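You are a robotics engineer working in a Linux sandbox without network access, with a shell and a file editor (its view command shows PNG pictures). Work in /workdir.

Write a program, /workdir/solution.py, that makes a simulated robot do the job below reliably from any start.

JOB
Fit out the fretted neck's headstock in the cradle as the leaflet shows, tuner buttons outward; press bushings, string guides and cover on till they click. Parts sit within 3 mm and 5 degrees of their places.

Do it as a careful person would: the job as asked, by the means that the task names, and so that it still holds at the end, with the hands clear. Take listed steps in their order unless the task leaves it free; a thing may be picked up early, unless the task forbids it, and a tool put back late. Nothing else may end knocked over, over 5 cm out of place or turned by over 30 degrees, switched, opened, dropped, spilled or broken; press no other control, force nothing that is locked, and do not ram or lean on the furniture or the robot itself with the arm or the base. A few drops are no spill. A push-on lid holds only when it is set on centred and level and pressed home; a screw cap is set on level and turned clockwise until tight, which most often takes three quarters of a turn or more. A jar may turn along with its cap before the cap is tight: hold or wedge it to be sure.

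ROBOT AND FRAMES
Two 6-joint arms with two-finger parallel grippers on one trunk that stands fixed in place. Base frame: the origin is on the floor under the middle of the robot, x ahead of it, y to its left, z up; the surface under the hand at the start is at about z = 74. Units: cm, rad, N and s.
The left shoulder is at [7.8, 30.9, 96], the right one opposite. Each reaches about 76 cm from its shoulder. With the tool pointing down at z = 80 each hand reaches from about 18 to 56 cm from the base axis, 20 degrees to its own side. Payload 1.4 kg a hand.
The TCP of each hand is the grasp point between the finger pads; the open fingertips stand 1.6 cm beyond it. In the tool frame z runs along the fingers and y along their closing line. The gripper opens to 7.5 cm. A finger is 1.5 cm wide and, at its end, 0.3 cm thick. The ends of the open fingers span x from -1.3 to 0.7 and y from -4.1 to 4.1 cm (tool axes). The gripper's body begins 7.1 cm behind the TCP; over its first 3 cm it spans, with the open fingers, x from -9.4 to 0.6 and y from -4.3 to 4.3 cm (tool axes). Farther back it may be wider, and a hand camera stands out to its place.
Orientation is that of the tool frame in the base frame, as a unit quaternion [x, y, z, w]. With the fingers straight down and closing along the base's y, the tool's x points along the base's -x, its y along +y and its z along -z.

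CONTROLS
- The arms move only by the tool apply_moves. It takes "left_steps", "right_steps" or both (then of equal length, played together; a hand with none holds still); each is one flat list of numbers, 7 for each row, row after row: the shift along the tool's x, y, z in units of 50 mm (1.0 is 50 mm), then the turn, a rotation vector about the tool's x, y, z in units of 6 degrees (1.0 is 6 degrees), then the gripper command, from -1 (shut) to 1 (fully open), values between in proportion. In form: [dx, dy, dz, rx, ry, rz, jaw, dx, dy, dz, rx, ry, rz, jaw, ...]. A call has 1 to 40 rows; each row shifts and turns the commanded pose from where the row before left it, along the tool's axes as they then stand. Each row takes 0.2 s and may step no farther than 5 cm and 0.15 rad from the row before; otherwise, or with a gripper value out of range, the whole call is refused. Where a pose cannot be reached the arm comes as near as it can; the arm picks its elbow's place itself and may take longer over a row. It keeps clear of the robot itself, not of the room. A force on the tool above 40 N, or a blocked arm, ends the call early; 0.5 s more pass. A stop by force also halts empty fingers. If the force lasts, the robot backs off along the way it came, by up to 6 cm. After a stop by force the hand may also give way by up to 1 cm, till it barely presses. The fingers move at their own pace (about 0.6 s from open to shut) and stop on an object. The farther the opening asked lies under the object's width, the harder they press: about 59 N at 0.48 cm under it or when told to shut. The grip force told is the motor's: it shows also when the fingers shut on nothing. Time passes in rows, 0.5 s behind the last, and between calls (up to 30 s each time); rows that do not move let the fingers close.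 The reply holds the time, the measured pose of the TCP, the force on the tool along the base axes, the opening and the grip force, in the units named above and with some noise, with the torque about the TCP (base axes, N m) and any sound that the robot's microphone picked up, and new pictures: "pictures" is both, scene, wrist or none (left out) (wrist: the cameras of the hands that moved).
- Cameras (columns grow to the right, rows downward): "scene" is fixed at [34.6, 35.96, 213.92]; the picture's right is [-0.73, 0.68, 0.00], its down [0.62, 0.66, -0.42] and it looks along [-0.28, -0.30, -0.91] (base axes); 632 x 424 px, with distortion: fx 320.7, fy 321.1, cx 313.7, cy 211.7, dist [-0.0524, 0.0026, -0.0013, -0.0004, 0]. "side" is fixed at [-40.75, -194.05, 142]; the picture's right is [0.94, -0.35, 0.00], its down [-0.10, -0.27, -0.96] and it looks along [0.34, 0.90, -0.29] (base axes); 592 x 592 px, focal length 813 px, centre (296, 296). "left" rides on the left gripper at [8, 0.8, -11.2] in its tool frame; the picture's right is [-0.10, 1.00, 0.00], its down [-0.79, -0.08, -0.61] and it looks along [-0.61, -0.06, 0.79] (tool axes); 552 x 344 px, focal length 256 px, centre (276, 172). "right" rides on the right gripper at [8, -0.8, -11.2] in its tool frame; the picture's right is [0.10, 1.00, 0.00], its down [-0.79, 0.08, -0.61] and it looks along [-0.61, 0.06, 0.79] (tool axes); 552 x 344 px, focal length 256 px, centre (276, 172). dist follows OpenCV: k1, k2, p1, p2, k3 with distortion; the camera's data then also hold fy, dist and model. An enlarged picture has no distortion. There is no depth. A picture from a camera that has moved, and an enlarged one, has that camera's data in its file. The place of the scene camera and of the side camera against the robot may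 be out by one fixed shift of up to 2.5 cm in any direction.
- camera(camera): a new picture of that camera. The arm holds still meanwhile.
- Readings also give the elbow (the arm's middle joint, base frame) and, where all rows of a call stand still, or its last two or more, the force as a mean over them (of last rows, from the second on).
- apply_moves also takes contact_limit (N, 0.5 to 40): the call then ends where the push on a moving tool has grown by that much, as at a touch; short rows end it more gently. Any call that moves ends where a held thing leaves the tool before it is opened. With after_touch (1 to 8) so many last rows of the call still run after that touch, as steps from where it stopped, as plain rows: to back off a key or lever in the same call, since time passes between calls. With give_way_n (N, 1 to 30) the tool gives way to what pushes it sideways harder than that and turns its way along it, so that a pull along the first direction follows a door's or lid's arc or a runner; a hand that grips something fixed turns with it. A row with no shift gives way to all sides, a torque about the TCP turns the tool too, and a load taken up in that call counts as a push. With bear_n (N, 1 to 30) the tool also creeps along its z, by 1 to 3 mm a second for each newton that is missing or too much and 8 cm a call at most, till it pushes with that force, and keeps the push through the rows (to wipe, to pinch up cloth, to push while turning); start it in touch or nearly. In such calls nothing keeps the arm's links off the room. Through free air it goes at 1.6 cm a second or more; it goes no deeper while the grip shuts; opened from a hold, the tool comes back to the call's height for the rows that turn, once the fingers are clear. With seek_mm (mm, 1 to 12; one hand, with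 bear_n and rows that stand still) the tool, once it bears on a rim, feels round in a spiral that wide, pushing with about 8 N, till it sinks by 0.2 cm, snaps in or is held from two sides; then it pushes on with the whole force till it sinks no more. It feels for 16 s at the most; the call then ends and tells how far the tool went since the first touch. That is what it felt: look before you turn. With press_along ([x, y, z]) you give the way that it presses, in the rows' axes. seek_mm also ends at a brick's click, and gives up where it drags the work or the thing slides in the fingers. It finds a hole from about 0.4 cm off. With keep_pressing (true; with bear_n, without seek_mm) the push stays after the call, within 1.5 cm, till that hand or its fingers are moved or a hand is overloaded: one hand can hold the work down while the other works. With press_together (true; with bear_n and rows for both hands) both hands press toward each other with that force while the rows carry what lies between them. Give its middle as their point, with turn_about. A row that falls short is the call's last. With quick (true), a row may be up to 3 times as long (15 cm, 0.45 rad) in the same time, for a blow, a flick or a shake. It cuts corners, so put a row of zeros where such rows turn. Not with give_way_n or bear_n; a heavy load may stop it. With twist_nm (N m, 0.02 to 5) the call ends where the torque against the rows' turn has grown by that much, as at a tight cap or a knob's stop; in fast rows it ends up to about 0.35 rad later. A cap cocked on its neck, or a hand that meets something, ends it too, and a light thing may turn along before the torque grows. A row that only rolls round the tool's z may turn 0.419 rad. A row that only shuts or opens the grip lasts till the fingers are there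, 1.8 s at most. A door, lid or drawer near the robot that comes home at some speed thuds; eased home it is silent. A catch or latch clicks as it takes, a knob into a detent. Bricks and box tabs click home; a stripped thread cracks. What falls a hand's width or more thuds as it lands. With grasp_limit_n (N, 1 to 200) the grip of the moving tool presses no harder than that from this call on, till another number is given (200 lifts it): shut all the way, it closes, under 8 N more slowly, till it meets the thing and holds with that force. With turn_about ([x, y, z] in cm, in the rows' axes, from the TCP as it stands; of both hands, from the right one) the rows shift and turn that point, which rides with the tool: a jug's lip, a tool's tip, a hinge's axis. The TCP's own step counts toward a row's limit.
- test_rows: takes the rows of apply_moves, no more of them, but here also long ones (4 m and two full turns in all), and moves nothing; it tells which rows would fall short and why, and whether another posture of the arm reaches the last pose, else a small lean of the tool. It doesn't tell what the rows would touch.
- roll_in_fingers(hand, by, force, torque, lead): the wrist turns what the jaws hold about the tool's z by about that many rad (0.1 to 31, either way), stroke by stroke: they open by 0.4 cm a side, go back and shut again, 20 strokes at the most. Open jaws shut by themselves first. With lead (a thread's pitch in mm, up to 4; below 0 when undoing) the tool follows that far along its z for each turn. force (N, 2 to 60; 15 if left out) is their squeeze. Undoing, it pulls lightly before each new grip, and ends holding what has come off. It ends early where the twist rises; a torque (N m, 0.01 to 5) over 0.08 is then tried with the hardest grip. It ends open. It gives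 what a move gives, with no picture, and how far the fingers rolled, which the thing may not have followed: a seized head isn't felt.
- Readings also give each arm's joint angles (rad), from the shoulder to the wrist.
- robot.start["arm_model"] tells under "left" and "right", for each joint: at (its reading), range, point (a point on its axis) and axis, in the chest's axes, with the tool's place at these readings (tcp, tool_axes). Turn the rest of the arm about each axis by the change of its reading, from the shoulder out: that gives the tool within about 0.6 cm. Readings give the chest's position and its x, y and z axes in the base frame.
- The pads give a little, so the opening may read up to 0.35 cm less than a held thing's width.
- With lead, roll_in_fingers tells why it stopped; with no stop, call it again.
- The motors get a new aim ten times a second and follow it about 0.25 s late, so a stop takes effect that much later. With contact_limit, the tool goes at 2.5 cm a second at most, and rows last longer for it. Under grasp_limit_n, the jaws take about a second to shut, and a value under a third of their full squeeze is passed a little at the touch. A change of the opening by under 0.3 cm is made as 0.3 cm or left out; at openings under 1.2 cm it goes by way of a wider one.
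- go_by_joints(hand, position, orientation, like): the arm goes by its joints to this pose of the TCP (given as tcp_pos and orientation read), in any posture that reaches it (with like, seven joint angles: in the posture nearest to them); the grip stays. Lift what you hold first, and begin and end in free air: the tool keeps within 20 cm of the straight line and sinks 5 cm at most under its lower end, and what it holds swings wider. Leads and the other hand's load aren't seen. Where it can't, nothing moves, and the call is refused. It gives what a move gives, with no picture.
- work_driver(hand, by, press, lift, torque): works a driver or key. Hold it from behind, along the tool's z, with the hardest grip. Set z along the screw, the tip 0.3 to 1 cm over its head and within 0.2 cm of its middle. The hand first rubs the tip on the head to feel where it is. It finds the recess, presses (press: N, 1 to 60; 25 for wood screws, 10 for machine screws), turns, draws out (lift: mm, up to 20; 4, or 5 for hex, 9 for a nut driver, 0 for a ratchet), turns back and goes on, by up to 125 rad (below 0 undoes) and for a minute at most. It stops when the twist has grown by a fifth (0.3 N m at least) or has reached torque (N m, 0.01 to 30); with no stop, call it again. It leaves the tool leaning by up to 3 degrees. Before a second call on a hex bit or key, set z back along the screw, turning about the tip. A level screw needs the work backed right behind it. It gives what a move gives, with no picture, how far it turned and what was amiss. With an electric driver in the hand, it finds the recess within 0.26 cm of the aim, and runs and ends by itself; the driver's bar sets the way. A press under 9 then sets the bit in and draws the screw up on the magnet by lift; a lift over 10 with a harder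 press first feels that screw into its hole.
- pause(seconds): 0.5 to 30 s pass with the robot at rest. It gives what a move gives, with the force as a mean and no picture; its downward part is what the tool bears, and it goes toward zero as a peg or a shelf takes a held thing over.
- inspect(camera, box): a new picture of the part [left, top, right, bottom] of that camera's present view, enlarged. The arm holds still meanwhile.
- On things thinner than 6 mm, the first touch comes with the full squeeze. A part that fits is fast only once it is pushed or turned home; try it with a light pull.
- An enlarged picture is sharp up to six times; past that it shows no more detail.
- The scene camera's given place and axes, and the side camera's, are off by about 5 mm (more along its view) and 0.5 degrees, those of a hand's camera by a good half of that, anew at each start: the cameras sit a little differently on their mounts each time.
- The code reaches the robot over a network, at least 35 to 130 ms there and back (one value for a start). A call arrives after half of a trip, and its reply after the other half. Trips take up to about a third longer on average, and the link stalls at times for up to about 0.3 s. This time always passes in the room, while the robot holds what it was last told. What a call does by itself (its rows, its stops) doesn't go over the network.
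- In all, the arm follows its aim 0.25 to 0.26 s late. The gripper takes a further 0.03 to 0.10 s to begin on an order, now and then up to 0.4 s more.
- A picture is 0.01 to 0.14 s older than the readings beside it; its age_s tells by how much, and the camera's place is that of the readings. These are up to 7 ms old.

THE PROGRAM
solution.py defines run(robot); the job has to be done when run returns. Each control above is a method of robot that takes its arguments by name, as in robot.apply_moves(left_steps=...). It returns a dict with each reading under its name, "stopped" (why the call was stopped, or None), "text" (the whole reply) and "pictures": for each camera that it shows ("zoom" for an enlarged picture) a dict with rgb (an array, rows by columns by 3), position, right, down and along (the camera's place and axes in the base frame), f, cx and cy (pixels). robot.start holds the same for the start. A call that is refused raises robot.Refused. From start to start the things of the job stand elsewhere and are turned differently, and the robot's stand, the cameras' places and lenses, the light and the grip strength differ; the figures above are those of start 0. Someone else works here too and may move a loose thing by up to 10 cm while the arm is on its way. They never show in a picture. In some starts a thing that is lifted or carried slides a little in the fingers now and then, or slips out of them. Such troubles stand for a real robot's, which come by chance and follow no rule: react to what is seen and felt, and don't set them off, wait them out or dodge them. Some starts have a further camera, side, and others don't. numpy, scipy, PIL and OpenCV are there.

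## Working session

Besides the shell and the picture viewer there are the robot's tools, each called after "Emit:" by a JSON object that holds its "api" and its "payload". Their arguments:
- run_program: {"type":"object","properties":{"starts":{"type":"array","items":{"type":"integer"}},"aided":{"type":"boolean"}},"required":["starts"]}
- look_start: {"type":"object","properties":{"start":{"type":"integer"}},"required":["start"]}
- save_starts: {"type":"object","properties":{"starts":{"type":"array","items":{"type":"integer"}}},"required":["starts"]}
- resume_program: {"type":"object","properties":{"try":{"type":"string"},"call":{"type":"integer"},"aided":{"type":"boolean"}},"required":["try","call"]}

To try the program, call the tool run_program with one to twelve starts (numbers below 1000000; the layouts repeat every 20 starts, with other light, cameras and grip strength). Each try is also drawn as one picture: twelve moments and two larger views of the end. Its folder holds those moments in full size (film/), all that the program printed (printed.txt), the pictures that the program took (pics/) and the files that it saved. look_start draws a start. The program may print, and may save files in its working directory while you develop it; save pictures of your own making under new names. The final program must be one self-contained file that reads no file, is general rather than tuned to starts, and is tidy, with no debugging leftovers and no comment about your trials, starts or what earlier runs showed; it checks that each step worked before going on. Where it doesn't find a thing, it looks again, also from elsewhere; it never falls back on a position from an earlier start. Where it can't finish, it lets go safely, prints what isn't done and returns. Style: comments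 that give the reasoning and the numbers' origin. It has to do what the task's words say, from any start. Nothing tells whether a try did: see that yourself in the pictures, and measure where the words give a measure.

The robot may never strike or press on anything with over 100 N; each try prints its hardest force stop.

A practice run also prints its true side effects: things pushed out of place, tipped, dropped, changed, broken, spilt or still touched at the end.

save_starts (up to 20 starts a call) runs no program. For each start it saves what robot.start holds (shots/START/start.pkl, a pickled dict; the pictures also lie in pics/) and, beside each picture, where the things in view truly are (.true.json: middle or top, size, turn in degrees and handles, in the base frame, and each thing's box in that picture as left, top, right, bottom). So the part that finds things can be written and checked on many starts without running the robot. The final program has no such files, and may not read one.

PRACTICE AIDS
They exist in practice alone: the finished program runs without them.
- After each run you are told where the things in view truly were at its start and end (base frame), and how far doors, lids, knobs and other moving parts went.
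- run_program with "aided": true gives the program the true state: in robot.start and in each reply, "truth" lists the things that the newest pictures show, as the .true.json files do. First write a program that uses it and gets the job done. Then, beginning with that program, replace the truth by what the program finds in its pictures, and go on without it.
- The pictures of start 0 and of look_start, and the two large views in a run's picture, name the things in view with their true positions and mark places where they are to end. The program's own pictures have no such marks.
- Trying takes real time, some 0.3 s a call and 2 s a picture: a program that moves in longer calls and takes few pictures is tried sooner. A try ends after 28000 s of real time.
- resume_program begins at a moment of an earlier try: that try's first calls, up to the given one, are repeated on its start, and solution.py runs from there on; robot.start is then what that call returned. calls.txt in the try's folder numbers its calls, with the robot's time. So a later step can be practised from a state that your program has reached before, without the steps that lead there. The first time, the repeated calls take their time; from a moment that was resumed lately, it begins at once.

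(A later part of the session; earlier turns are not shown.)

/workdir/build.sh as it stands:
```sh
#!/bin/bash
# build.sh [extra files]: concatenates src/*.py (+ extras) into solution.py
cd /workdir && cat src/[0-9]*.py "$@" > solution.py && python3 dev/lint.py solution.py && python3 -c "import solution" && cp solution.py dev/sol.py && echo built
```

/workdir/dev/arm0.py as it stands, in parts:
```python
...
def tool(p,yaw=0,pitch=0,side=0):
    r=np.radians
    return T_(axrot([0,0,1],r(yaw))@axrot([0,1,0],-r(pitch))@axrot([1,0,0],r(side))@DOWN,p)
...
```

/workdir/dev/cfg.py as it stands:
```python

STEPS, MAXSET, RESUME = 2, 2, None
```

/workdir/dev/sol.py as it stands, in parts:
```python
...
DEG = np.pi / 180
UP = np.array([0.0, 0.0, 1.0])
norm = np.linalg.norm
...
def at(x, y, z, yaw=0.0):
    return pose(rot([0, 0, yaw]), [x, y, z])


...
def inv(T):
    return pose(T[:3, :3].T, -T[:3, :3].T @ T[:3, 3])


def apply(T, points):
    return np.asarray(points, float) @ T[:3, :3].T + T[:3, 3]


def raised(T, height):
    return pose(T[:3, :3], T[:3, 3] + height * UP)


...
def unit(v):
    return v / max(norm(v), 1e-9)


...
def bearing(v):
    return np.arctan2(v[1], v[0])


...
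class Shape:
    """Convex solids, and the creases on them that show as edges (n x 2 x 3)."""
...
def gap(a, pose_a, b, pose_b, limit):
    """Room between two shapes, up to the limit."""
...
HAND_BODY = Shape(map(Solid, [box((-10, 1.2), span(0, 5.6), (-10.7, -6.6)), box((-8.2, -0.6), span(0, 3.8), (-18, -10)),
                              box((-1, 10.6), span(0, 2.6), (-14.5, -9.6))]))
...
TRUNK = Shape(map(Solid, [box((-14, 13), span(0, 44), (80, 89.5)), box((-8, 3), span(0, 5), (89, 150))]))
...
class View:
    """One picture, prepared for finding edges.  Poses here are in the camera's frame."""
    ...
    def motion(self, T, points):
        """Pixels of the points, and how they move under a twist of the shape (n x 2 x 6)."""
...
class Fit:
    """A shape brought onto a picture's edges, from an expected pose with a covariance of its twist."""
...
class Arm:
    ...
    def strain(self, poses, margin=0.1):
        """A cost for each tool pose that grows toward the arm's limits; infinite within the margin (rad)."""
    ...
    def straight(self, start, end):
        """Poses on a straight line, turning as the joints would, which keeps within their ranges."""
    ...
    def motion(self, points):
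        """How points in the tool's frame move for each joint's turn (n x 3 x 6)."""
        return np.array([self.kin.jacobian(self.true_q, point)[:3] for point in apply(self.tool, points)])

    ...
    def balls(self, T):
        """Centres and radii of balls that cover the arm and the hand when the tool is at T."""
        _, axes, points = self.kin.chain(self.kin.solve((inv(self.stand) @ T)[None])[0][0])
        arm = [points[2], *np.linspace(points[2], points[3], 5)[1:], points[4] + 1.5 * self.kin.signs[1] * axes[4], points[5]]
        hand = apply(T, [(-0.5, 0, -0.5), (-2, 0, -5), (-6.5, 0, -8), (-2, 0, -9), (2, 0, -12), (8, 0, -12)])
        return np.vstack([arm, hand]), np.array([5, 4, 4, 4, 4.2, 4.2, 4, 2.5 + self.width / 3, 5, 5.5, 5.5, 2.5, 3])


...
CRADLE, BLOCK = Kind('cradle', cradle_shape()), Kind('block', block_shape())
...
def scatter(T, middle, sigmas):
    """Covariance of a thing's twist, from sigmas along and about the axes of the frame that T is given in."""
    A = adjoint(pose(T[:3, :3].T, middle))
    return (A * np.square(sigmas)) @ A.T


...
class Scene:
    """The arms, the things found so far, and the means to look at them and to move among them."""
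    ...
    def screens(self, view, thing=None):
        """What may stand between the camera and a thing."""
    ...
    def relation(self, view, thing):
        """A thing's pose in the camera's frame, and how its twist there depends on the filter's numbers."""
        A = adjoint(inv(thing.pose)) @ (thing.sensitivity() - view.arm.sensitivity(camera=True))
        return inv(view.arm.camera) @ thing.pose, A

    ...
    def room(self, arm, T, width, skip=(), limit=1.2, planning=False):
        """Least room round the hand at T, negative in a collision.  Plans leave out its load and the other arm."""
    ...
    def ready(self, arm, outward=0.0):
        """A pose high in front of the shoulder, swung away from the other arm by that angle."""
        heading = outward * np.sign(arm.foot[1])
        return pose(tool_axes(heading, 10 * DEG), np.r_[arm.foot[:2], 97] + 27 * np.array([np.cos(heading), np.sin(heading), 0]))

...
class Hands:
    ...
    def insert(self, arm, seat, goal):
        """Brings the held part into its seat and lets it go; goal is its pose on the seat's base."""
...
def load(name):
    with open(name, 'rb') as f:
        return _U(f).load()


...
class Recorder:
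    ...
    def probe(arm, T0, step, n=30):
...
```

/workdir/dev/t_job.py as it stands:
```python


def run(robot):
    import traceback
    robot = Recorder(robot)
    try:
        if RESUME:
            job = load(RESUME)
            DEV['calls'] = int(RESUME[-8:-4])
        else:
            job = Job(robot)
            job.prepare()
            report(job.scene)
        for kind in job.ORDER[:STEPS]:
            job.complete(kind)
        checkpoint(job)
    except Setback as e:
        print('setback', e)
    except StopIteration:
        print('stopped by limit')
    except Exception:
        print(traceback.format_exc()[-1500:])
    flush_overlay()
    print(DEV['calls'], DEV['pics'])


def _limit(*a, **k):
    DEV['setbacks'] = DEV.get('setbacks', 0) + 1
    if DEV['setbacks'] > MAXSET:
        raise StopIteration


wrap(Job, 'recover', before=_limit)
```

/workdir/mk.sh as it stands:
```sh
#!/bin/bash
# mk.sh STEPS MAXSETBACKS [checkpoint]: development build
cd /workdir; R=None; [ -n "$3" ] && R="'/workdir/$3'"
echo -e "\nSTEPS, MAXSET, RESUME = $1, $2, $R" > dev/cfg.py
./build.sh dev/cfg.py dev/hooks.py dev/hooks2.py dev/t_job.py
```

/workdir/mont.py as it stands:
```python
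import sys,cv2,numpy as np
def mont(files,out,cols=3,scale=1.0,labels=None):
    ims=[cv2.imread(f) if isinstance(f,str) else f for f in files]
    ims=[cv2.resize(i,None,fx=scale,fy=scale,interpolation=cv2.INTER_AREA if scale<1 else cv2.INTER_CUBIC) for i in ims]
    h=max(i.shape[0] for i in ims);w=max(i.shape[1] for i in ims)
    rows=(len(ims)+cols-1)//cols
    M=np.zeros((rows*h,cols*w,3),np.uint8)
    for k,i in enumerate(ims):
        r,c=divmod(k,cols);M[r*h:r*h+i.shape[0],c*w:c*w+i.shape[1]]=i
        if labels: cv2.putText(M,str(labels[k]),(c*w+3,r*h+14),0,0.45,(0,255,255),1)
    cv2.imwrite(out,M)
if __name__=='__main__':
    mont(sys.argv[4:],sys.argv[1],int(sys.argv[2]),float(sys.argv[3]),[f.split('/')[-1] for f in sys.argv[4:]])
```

```bash
cd /workdir; cat > v/dbg.py <<'E'
import sys; sys.path.insert(0,'/workdir/dev')
from data import *
np.set_printoptions(precision=2, suppress=True, linewidth=200)
out=[o for o in pickle.load(open('runs/018_start0/probe.pkl','rb')) if 'body' in o[2]]
st=pickle.load(open('shots/0/start.pkl','rb'))
class F: start=st
a=Scene(F()).arms[1]
for o in out:
    T=o[1]; c,r=a.balls(T); B=TRUNK.solids[0]
    def d(p): 
        p=np.atleast_2d(p); return norm(np.maximum(np.maximum(B.corners.min(0)-p,p-B.corners.max(0)),0),axis=1)
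    print(T[:3,3],'yaw %4.0f lean %4.0f'%(bearing(np.cross(T[:3,1],UP))/DEG,np.arcsin(T[2,0])/DEG),'boxes',np.array([gap(Shape([s]),T,TRUNK,np.eye(4),20) for s in HAND_BODY.solids]),'balls',(d(c)-r)[[4,5,6,8,9,10,12]])
E
python3 v/dbg.py
```

```text
[30.25 -4.39 79.99] yaw  -31 lean  -35 boxes [5.31 6.81 1.28] balls [14.21 12.39 10.34 11.18 12.37  8.69  2.68]
[22.75  3.94 78.05] yaw   83 lean  -31 boxes [3.41 4.82 4.84] balls [9.56 9.65 5.62 4.65 4.43 3.9  5.19]
[30.    5.75 77.86] yaw   25 lean  -40 boxes [6.33 5.41 0.16] balls [ 9.03 10.22  8.57 10.51 11.4   7.7   1.52]
[21.25  2.88 83.28] yaw   61 lean  -16 boxes [1.65 3.9  0.16] balls [15.32 11.98  7.45  3.53  5.23  3.05  1.35]
[23.5  15.68 80.19] yaw   64 lean  -40 boxes [2.03 2.81 0.49] balls [8.93 8.84 4.97 4.75 4.95 3.11 1.41]
[21.   -7.47 82.03] yaw   60 lean    0 boxes [2.55 5.02 2.17] balls [15.25 11.83  7.64  4.    5.74  3.64  3.12]
[25.5  -9.73 80.3 ] yaw   55 lean  -47 boxes [2.92 2.5  0.11] balls [6.63 9.39 5.14 6.16 6.18 3.97 1.31]
[22.5   5.63 75.27] yaw   71 lean  -10 boxes [3.14 4.31 2.38] balls [9.73 8.63 6.2  4.87 5.65 4.15 3.29]
[21.75  4.03 77.16] yaw   56 lean   -4 boxes [3.03 3.95 0.18] balls [11.6   9.63  6.76  4.68  6.58  4.02  0.81]
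[22.25 -6.01 75.81] yaw   89 lean    3 boxes [3.64 5.44 6.5 ] balls [9.63 8.01 5.31 4.28 3.83 3.78 6.16]
[31.   10.43 79.02] yaw   16 lean  -39 boxes [7.62 6.57 0.59] balls [11.12 11.24  9.63 11.49 12.55  8.57  1.75]
[21.5  12.69 83.35] yaw   85 lean  -34 boxes [2.3  4.19 4.31] balls [13.32 12.06  6.86  3.4   4.02  3.05  4.31]
[31.25  9.14 80.5 ] yaw   17 lean  -44 boxes [6.73 5.54 0.58] balls [10.61 10.89  9.01 11.29 11.91  8.13  1.8 ]
[31.75  6.88 82.63] yaw  -20 lean  -48 boxes [6.04 5.57 1.05] balls [13.54 10.07  9.34 11.49 12.03  8.2   2.31]
[22.25 13.21 81.93] yaw   63 lean  -22 boxes [1.9  4.15 0.36] balls [13.66 11.05  6.8   4.22  5.35  3.16  0.81]
[ 30.5  -14.07  79.91] yaw  -25 lean  -33 boxes [5.95 7.4  1.14] balls [13.69 14.1  10.81 11.53 12.96  9.04  2.45]
[ 26.5  -10.53  77.45] yaw  -23 lean  -13 boxes [ 7.25  8.32 -0.1 ] balls [14.1  14.56 10.74  9.22 12.11  7.87  0.78]
[23.25  6.06 78.16] yaw   65 lean  -31 boxes [2.4  3.37 0.89] balls [9.01 8.77 5.22 4.88 5.34 3.5  1.73]
[30.5   3.52 81.73] yaw    7 lean  -34 boxes [8.05 7.49 0.39] balls [14.33 13.6  10.88 11.36 13.05  8.65  1.25]
[29.5  17.86 75.25] yaw   31 lean  -39 boxes [4.76 3.85 0.25] balls [ 7.56  8.67  8.33 10.12 10.99  7.45  1.7 ]
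[ 21.75 -11.72  81.59] yaw  -69 lean   -5 boxes [2.74 5.01 2.14] balls [15.03 12.19  7.35  4.31  5.35  3.76  3.39]
[26.5   6.23 75.37] yaw   43 lean  -26 boxes [5.51 4.5  0.22] balls [ 9.41 10.22  8.28  8.24  9.76  6.49  1.49]
[30.5  -9.53 79.24] yaw  -13 lean  -28 boxes [8.07 8.95 1.16] balls [14.16 14.88 11.67 11.94 13.94  9.61  2.12]
[31.5  -3.92 75.24] yaw   -7 lean  -42 boxes [8.87 4.67 1.06] balls [ 7.93  9.64  9.06 11.66 12.5   8.51  1.77]
[30.5  -0.34 75.9 ] yaw  -29 lean  -41 boxes [5.46 4.36 0.9 ] balls [10.03  9.29  8.84 10.93 11.67  8.13  2.33]
[ 22.75 -10.92  76.24] yaw   77 lean  -24 boxes [3.04 4.39 3.36] balls [8.76 9.72 5.49 4.71 4.88 3.85 3.99]
[28.75 -9.27 75.26] yaw   31 lean  -29 boxes [4.74 5.5  0.46] balls [ 9.09 12.3   9.7  10.21 11.88  8.07  1.78]
[ 30.25 -12.71  76.83] yaw  -27 lean  -33 boxes [5.79 6.62 1.14] balls [11.68 12.74 10.23 11.33 12.75  8.9   2.47]
[ 28.5  -12.71  75.57] yaw   27 lean  -21 boxes [7.2  7.72 0.86] balls [11.35 14.38 10.99 10.57 12.87  8.8   2.  ]
[17.75  7.4  75.51] yaw  -24 lean   16 boxes [ 2.97  5.46 -2.08] balls [11.07 11.34  7.89  2.76  6.96  3.26 -2.27]
[29.75  2.45 75.41] yaw  -22 lean  -24 boxes [8.03 7.97 1.4 ] balls [13.17 13.36 11.62 11.59 13.8   9.61  2.52]
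[22.75 -9.38 79.86] yaw   76 lean  -27 boxes [2.93 4.42 3.31] balls [11.4  11.28  6.14  4.65  4.79  3.72  3.79]
[21.5   4.02 79.7 ] yaw  -53 lean   -5 boxes [ 2.19  3.99 -0.37] balls [13.68 10.47  7.08  4.44  6.48  3.75  0.48]
```

```bash
cd /workdir; ./mk.sh 2 2 >/dev/null; cat > v/dbg.py <<'E'
import sys; sys.path.insert(0,'/workdir/dev')
from data import *
np.set_printoptions(precision=2, suppress=True, linewidth=200)
d=load('runs/017_start5/snap/111.pkl'); S=d['scene']; L,R=S.arms
goal=S.ready(R,40*DEG); start=R.tool; print(start[:3,3],R.width,goal[:3,3],L.tool[:3,3])
top=max(start[2,3],goal[2,3])
print('ends',[S.room(R,P,R.width) for P in (start,goal)])
for h in (0,3.5):
    st=[start]+[raised(P,top+h-P[2,3]) for P in (start,goal)]+[goal]
    ps=[P for a,b in zip(st,st[1:]) if abs(a-b).max()>0.01 for P in R.straight(a,b)]
    print(h,np.round([S.room(R,P,R.width) for P in ps],2),R.strain(ps,0.01))
E
python3 v/dbg.py
```

```text
[44.85 -2.37 82.43] 1.35 [ 26.68 -47.36  97.  ] [47.79 32.86 79.21]
ends [np.float64(1.0304429496327248), 1.2]
0 [1.2 1.2 1.2 1.2 1.2 1.2 1.2 1.2 1.2 1.2 1.2 1.2 1.2 1.2 1.2 1.2 1.2 1.2 1.2 1.2 1.2 1.2 1.2 1.2 1.2 1.2] [0.51 0.73 1.2  1.86  inf  inf  inf 1.49 0.77 0.24 0.12 0.02 0.   0.   0.   0.   0.   0.   0.   0.   0.   0.   0.   0.   0.   0.  ]
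3.5 [1.2 1.2 1.2 1.2 1.2 1.2 1.2 1.2 1.2 1.2 1.2 1.2 1.2 1.2 1.2 1.2 1.2 1.2 1.2 1.2 1.2 1.2 1.2 1.2 1.2 1.2 1.2 1.2 1.2 1.2] [0.5  0.7  1.08 1.66  inf  inf  inf  inf  inf  inf 1.88 1.21 0.63 0.46 0.38 0.32 0.27 0.24 0.22 0.21 0.2  0.19 0.19 0.19 0.18 0.18 0.17 0.17 0.   0.  ]
```

```bash
cd /workdir; python3 mont.py v/a.png 2 0.62 runs/017_start3/ov/{159,160,163,164,083,084}.jpg
```

```text
(no output)
```

View /workdir/v/a.png

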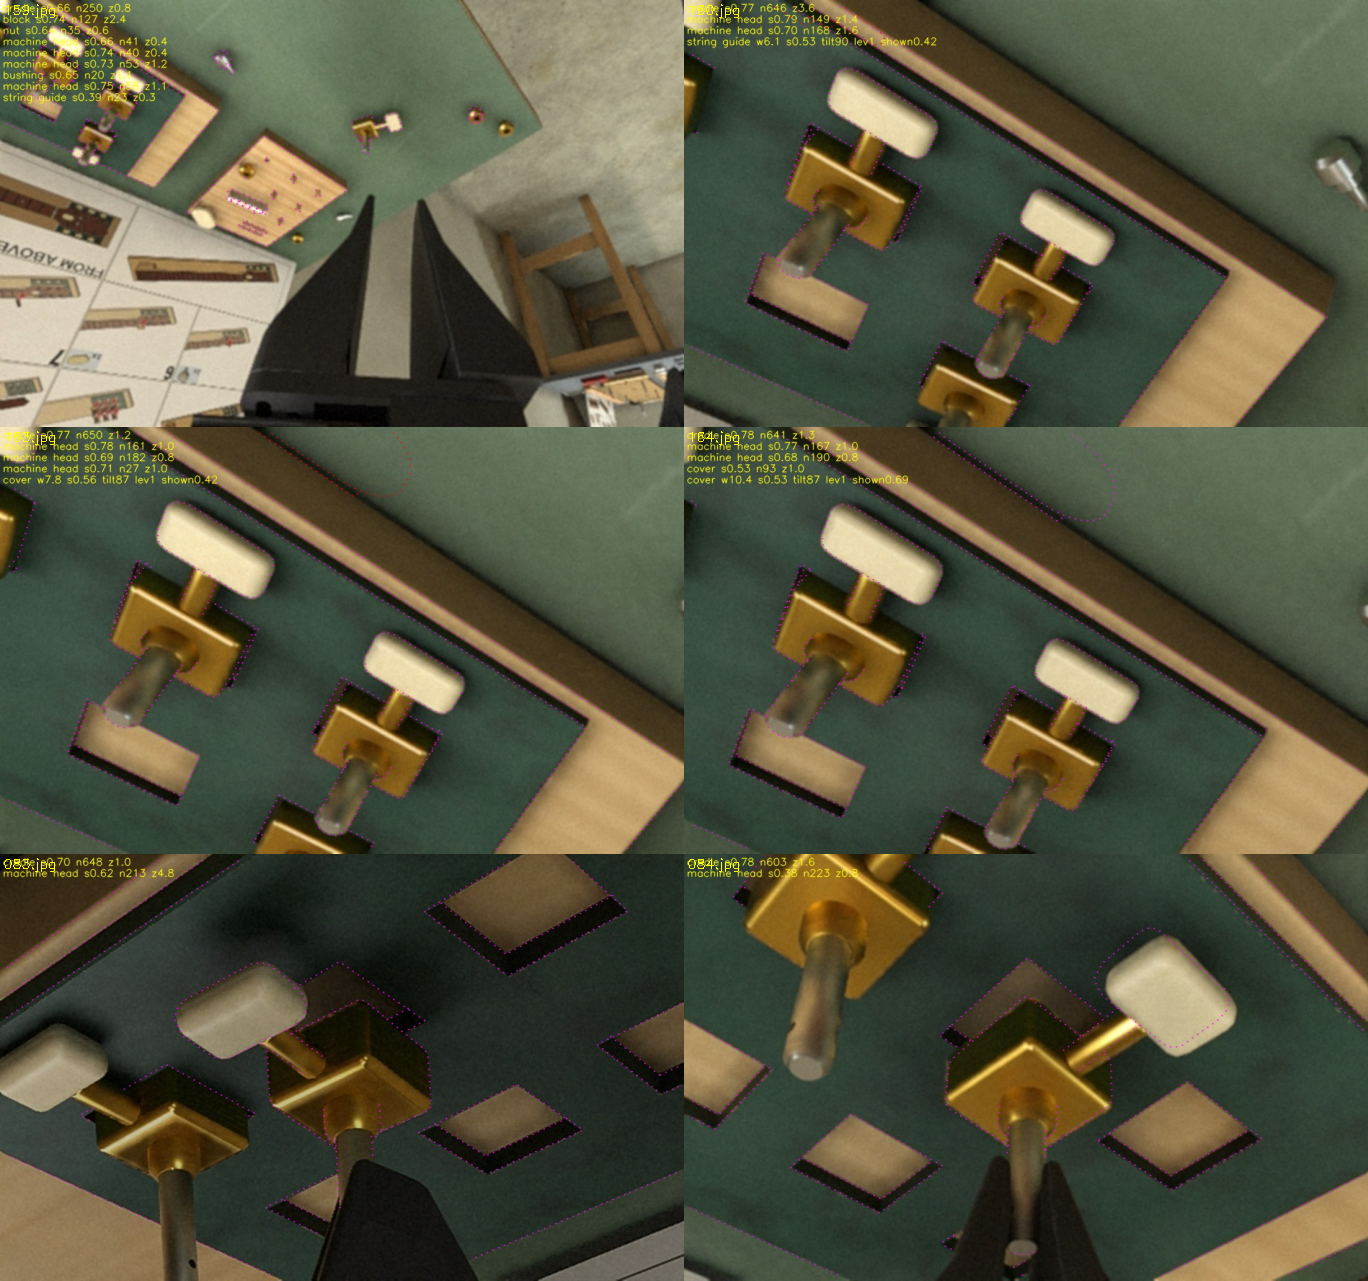

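```bash
cd /workdir; cat > dev/play.py <<'E'
import sys; sys.path.insert(0,'/workdir/dev')
from data import *
np.set_printoptions(precision=2, suppress=True, linewidth=200)
X=[];Y=[]
for folder in sys.argv[1:]:
    last={}
    for f in sorted(glob.glob(folder+'/snap/*.pkl'))[48:]:
        d=load(f); arm=d['arm']; S=d['scene']
        if not arm.held or arm.tool[2,3]>82 or norm(arm.tool[:2,3]-S.cradle.T[:2,3])>7: 
            if arm.held: last.pop(arm.side,None)
            continue
        v=View(d['picture']); v.arm=arm
        T,A=S.relation(v,S.cradle); P=A@S.belief.P@A.T
        fit=Fit(v,CRADLE.shape,T,P*4+scatter(np.eye(4),apply(inv(S.cradle.T),arm.tool[:3,3]),[.1,.1,.1,.002,.002,.002]),S.screens(v,S.cradle))
        if fit.support<0.5: continue
        p=(S.cradle.T@inv(fit.T)@inv(arm.lens)@at(0,0,2))[:3,3]; pc=(inv(fit.T)@inv(arm.mount)@at(0,0,2))[:3,3]
        now=dict(q=arm.q.copy(),lag=arm.aim-arm.q-arm.centre,p=S.cradle.T[:3,:3]@pc,c=d['call'])
        b=last.get(arm.side); last[arm.side]=now
        if b and abs(now['q']-b['q']).max()<0.03 and now['c']-b['c']<16:
            u=unit(np.cross(UP,arm.tool[:3,3]-arm.camera[:3,3])); J=u@arm.motion([[0,0,2]])[0]
            dq=now['q']-b['q']; X.append(J*dq); Y.append(u@(now['p']-b['p']))
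            print(d['call'],arm.side,'dq',dq*1000,'lag',now['lag']*1000,'parts',J*dq,'pred %.2f seen %.2f'%(J@dq,Y[-1]))
X=np.array(X);Y=np.array(Y); G=np.c_[X[:,0],X[:,1:4].sum(1),X[:,4],X[:,5]]
c=np.linalg.lstsq(G,Y,rcond=None)[0]; print(c,np.std(Y-G@c),np.std(Y-X.sum(1)))
E
python3 dev/play.py runs/017_start3 runs/017_start5
```

```text
140 right dq [ -3.1   14.6    5.03 -15.87  -1.4   -7.12] lag [ 0.85  1.14 -1.22 -0.41  1.05  5.45] parts [-0.15  0.09  0.06 -0.15  0.02 -0.03] pred -0.15 seen -0.05
147 right dq [ 2.65  1.   -2.61 -5.9   1.79  2.71] lag [ 1.11 -0.64  1.04 -0.41  3.47  0.77] parts [ 0.13  0.01 -0.03 -0.06 -0.03  0.01] pred 0.03 seen -0.08
153 right dq [ 0.47  0.32 -1.37  2.13  1.13  0.09] lag [ 2.87 -1.48  2.03 -0.65  4.27  0.7 ] parts [ 0.02  0.   -0.02  0.02 -0.02  0.  ] pred 0.01 seen -0.01
157 right dq [ 0.14 14.08 -0.6  -0.35 -1.18 -0.12] lag [ 0.49 -0.5   1.55  0.59  1.53  0.84] parts [ 0.01  0.09 -0.01 -0.    0.02 -0.  ] pred 0.11 seen 0.07
162 right dq [ -5.78  -7.49  21.06 -24.39 -10.17   0.28] lag [ 1.22 -0.72 -0.59  1.75  1.72  0.55] parts [-0.28 -0.05  0.27 -0.23  0.18  0.  ] pred -0.12 seen 0.03
203 right dq [ -4.05  13.41  16.32 -22.31  -3.48 -17.93] lag [ 0.6  -1.9  -0.41 -1.04 -0.3   5.02] parts [-0.21  0.03  0.08 -0.08  0.06 -0.08] pred -0.20 seen -0.32
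211 right dq [  1.2    2.    -3.6   -8.   -10.23  -0.55] lag [ 0.71 -1.03  0.26  5.31  1.59  0.91] parts [ 0.06  0.01 -0.02 -0.03  0.19 -0.  ] pred 0.20 seen 0.15
223 right dq [-0.61 -2.08  2.04  0.66 -3.37 -6.58] lag [ 2.05  0.59 -3.36  5.21  1.7   0.53] parts [-0.03 -0.01  0.01  0.    0.06 -0.03] pred 0.01 seen 0.04
232 right dq [ 1.58  1.33 -5.75  3.34  1.73 -9.56] lag [ 0.87 -0.62  0.45  1.87  0.84  0.12] parts [ 0.08  0.   -0.03  0.01 -0.03 -0.04] pred -0.00 seen -0.04
245 right dq [ 0.22 -0.54  0.53  3.98 -3.9  -8.36] lag [ 1.94 -0.75 -0.31  0.99  1.98  1.43] parts [ 0.01 -0.    0.    0.02  0.07 -0.04] pred 0.07 seen 0.05
249 right dq [-3.05 17.33 -3.13 -3.57  0.5  -0.45] lag [ 2.76  0.89 -0.77  2.02  1.55  1.86] parts [-0.16  0.06 -0.02 -0.02 -0.01 -0.  ] pred -0.15 seen -0.01
281 right dq [ -2.77  16.99  -6.39 -11.62 -14.5  -19.23] lag [ 0.25 -1.27  0.49  6.42  0.63 -0.21] parts [-0.14  0.06 -0.05 -0.06  0.26 -0.08] pred -0.01 seen 0.09
293 right dq [ 1.96  1.23 -3.62  1.06  0.56 -6.57] lag [ 1.07 -0.54  0.65  0.14 -2.15  0.57] parts [ 0.1   0.   -0.03  0.01 -0.01 -0.03] pred 0.05 seen -0.06
296 right dq [-1.63  0.18 -0.17  1.95 -0.44 -4.22] lag [ 1.63 -0.18  0.17 -1.95  0.44  4.22] parts [-0.08  0.   -0.    0.01  0.01 -0.02] pred -0.08 seen -0.01
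300 right dq [-1.35 -0.2   0.22  0.53 -3.21 -0.19] lag [ 1.38 -0.37 -0.81  2.16  3.4   2.03] parts [-0.07 -0.    0.    0.    0.06 -0.  ] pred -0.01 seen 0.05
305 right dq [ 2.53  0.04  0.03 -0.1  -0.   -3.42] lag [-0.05 -0.37 -0.89  2.19  1.68  1.37] parts [ 0.13  0.    0.   -0.    0.   -0.01] pred 0.12 seen 0.01
312 right dq [-2.4  -0.74  1.11 -1.83  0.67 -0.55] lag [ 2.98 -0.2  -1.68  2.6   4.82  1.99] parts [-0.12 -0.    0.01 -0.01 -0.01 -0.  ] pred -0.14 seen -0.06
325 right dq [ 0.85 10.76 -0.28  0.38 -1.39 -2.16] lag [ 1.96  0.85 -1.19  2.04  2.26  1.13] parts [ 0.04  0.04 -0.    0.    0.03 -0.01] pred 0.10 seen 0.04
329 right dq [ -5.19  -3.65  16.94 -20.91 -15.14  -9.85] lag [ 1.26 -1.78 -0.96  3.28  2.04  0.06] parts [-0.27 -0.02  0.15 -0.13  0.27 -0.04] pred -0.04 seen 0.04
382 left dq [ 0.34 -0.63 -1.25 -6.89  6.16  0.77] lag [ 1.41 -0.2   0.19 -0.22  1.62 -0.97] parts [-0.02  0.    0.01  0.04  0.11 -0.  ] pred 0.14 seen 0.17
386 left dq [ 0.89  0.53 -0.58  0.11  0.18 -1.54] lag [ 0.89 -0.3   0.72 -0.58  1.33  0.6 ] parts [-0.05 -0.    0.   -0.    0.    0.01] pred -0.04 seen 0.01
390 left dq [-0.68 11.92  0.59 -0.   -0.06 -0.43] lag [ 0.15  1.37  0.33 -0.17  1.2  -0.92] parts [ 0.04 -0.04 -0.    0.   -0.    0.  ] pred -0.01 seen -0.03
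395 left dq [ -4.99  -0.34  12.27 -18.07 -10.18  -8.1 ] lag [-0.27 -0.36  1.48 -0.61  1.57 -0.89] parts [ 0.26  0.   -0.09  0.1  -0.18  0.04] pred 0.13 seen 0.12
430 left dq [-1.4  -0.36  0.9  -3.76 -0.25  0.09] lag [ 0.82 -1.12  0.74  2.39  1.32 -0.99] parts [ 0.08  0.   -0.01  0.02 -0.   -0.  ] pred 0.09 seen 0.02
435 left dq [-0.67 -1.06  2.09 -2.57 -1.51 -0.47] lag [ 0.65  0.4  -1.09  2.    0.5  -0.44] parts [ 0.04  0.   -0.02  0.02 -0.03  0.  ] pred 0.02 seen 0.00
439 left dq [ 0.17 15.01 -4.16  2.11  0.25 -0.18] lag [ 0.65 -1.21  2.84 -0.05  2.18 -0.24] parts [-0.01 -0.07  0.03 -0.01  0.    0.  ] pred -0.05 seen -0.04
443 left dq [ 2.97  3.09 -0.6  -6.1   0.9  -6.89] lag [ 2.75 -1.83  5.55 -3.55  3.6  -0.44] parts [-0.17 -0.01  0.    0.04  0.02  0.03] pred -0.09 seen 0.05
149 left dq [ -0.37  15.56  19.38 -27.79  -9.77  -6.99] lag [ -1.22   7.55 -13.77   7.6    1.66  -0.7 ] parts [ 0.01 -0.15 -0.37  0.4  -0.15  0.03] pred -0.23 seen -0.19
154 left dq [ 1.03 -0.37 -0.01 -7.81  3.94  0.53] lag [-0.84  0.16 -0.47  6.1   1.11 -2.11] parts [-0.04  0.    0.    0.11  0.06 -0.  ] pred 0.14 seen 0.14
157 left dq [ 0.44 -0.22  0.2  -0.61  0.37 -1.09] lag [-0.44  0.22 -0.2   0.61 -0.37  1.09] parts [-0.02  0.   -0.    0.01  0.01  0.  ] pred 0.00 seen 0.01
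160 left dq [-0.78  0.3  -0.37  0.31  0.32 -1.2 ] lag [ 0.78 -0.3   0.37 -0.31 -0.32  1.2 ] parts [ 0.03 -0.    0.01 -0.    0.    0.01] pred 0.04 seen 0.01
165 left dq [ 1.86 20.12 -1.31 -3.46  0.44  0.63] lag [-2.28  0.85  1.53  1.48 -0.04 -2.39] parts [-0.06 -0.2   0.03  0.05  0.01 -0.  ] pred -0.19 seen -0.11
205 left dq [ 0.83  0.26 -0.04 -1.88  0.15 -3.01] lag [-0.83 -0.26  0.04  1.88 -0.15  3.01] parts [-0.04  0.   -0.   -0.01  0.    0.01] pred -0.03 seen -0.00
209 left dq [-0.59 16.42 -1.99  0.72  0.4  -0.38] lag [ 0.26 -1.42  3.42 -1.49 -0.54 -1.86] parts [ 0.02  0.09 -0.02  0.01  0.01  0.  ] pred 0.11 seen 0.09
216 left dq [ 0.05  4.04 -0.69 -1.78  0.36  4.13] lag [ 0.09  0.56  3.69 -3.16  1.16  1.04] parts [-0.    0.02 -0.01 -0.01  0.01 -0.02] pred -0.01 seen -0.02
260 right dq [-0.04 -0.89  2.18 -4.27 -2.82 -8.77] lag [-1.89  0.79 -0.46  0.69 -1.06 -0.68] parts [-0.   -0.    0.   -0.01  0.05 -0.04] pred 0.01 seen 0.02
264 right dq [-1.67 19.36 -2.03 -0.65  0.23 -0.71] lag [ 0.01  0.26  2.24 -0.84 -0.68 -0.13] parts [-0.08  0.02 -0.   -0.   -0.   -0.  ] pred -0.07 seen 0.01
[0.47 0.86 1.02 2.05] 0.04423389865285535 0.07067250649295334
```

```bash
cd /workdir && wc -l src/*.py && cat build.sh mk.sh && ls dev runs
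```

```text
   104 src/1_maths.py
   280 src/2_shapes.py
   246 src/3_vision.py
   350 src/4_arm.py
   362 src/5_scene.py
   158 src/6_evidence.py
   179 src/7_survey.py
   210 src/8_plan.py
   214 src/9a_hands.py
   114 src/9b_job.py
  2217 total
#!/bin/bash
# build.sh [extra files]: concatenates src/*.py (+ extras) into solution.py
cd /workdir && cat src/[0-9]*.py "$@" > solution.py && python3 dev/lint.py solution.py && python3 -c "import solution" && cp solution.py dev/sol.py && echo built
#!/bin/bash
# mk.sh STEPS MAXSETBACKS [checkpoint]: development build
cd /workdir; R=None; [ -n "$3" ] && R="'/workdir/$3'"
echo -e "\nSTEPS, MAXSET, RESUME = $1, $2, $R" > dev/cfg.py
./build.sh dev/cfg.py dev/hooks.py dev/hooks2.py dev/t_job.py
dev:
arm0.py
ba.py
ba2.pkl
ba2.py
ba3.py
ba4.py
cfg.py
cmp.py
d7.py
data.py
det1.py
det2.py
det3.py
det4.py
f1.py
f2.py
f3.py
geo0.py
hooks.py
hooks2.py
kin.py
lay2.py
lint.py
mock.py
ov1.py
play.py
s1.py
sol.py
sub.py
t_fing.py
t_job.py
t_probe.py
t_surv.py
trace.py
vis0.py

runs:
002_start0
003_start0
004_start0
005_start0
006_start0
007_start0
008_start0
008_start3
009_start0
010_start0
010_start20
011_start0
012_start0
013_start0
013_start20
013_start40
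013_start60
014_start0
014_start1
014_start15
014_start18
014_start2
014_start3
014_start4
014_start5
014_start6
014_start7
015_start0
015_start3
015_start4
015_start6
015_start7
016_start0
016_start3
016_start4
016_start6
017_start3
017_start5
018_start0
```

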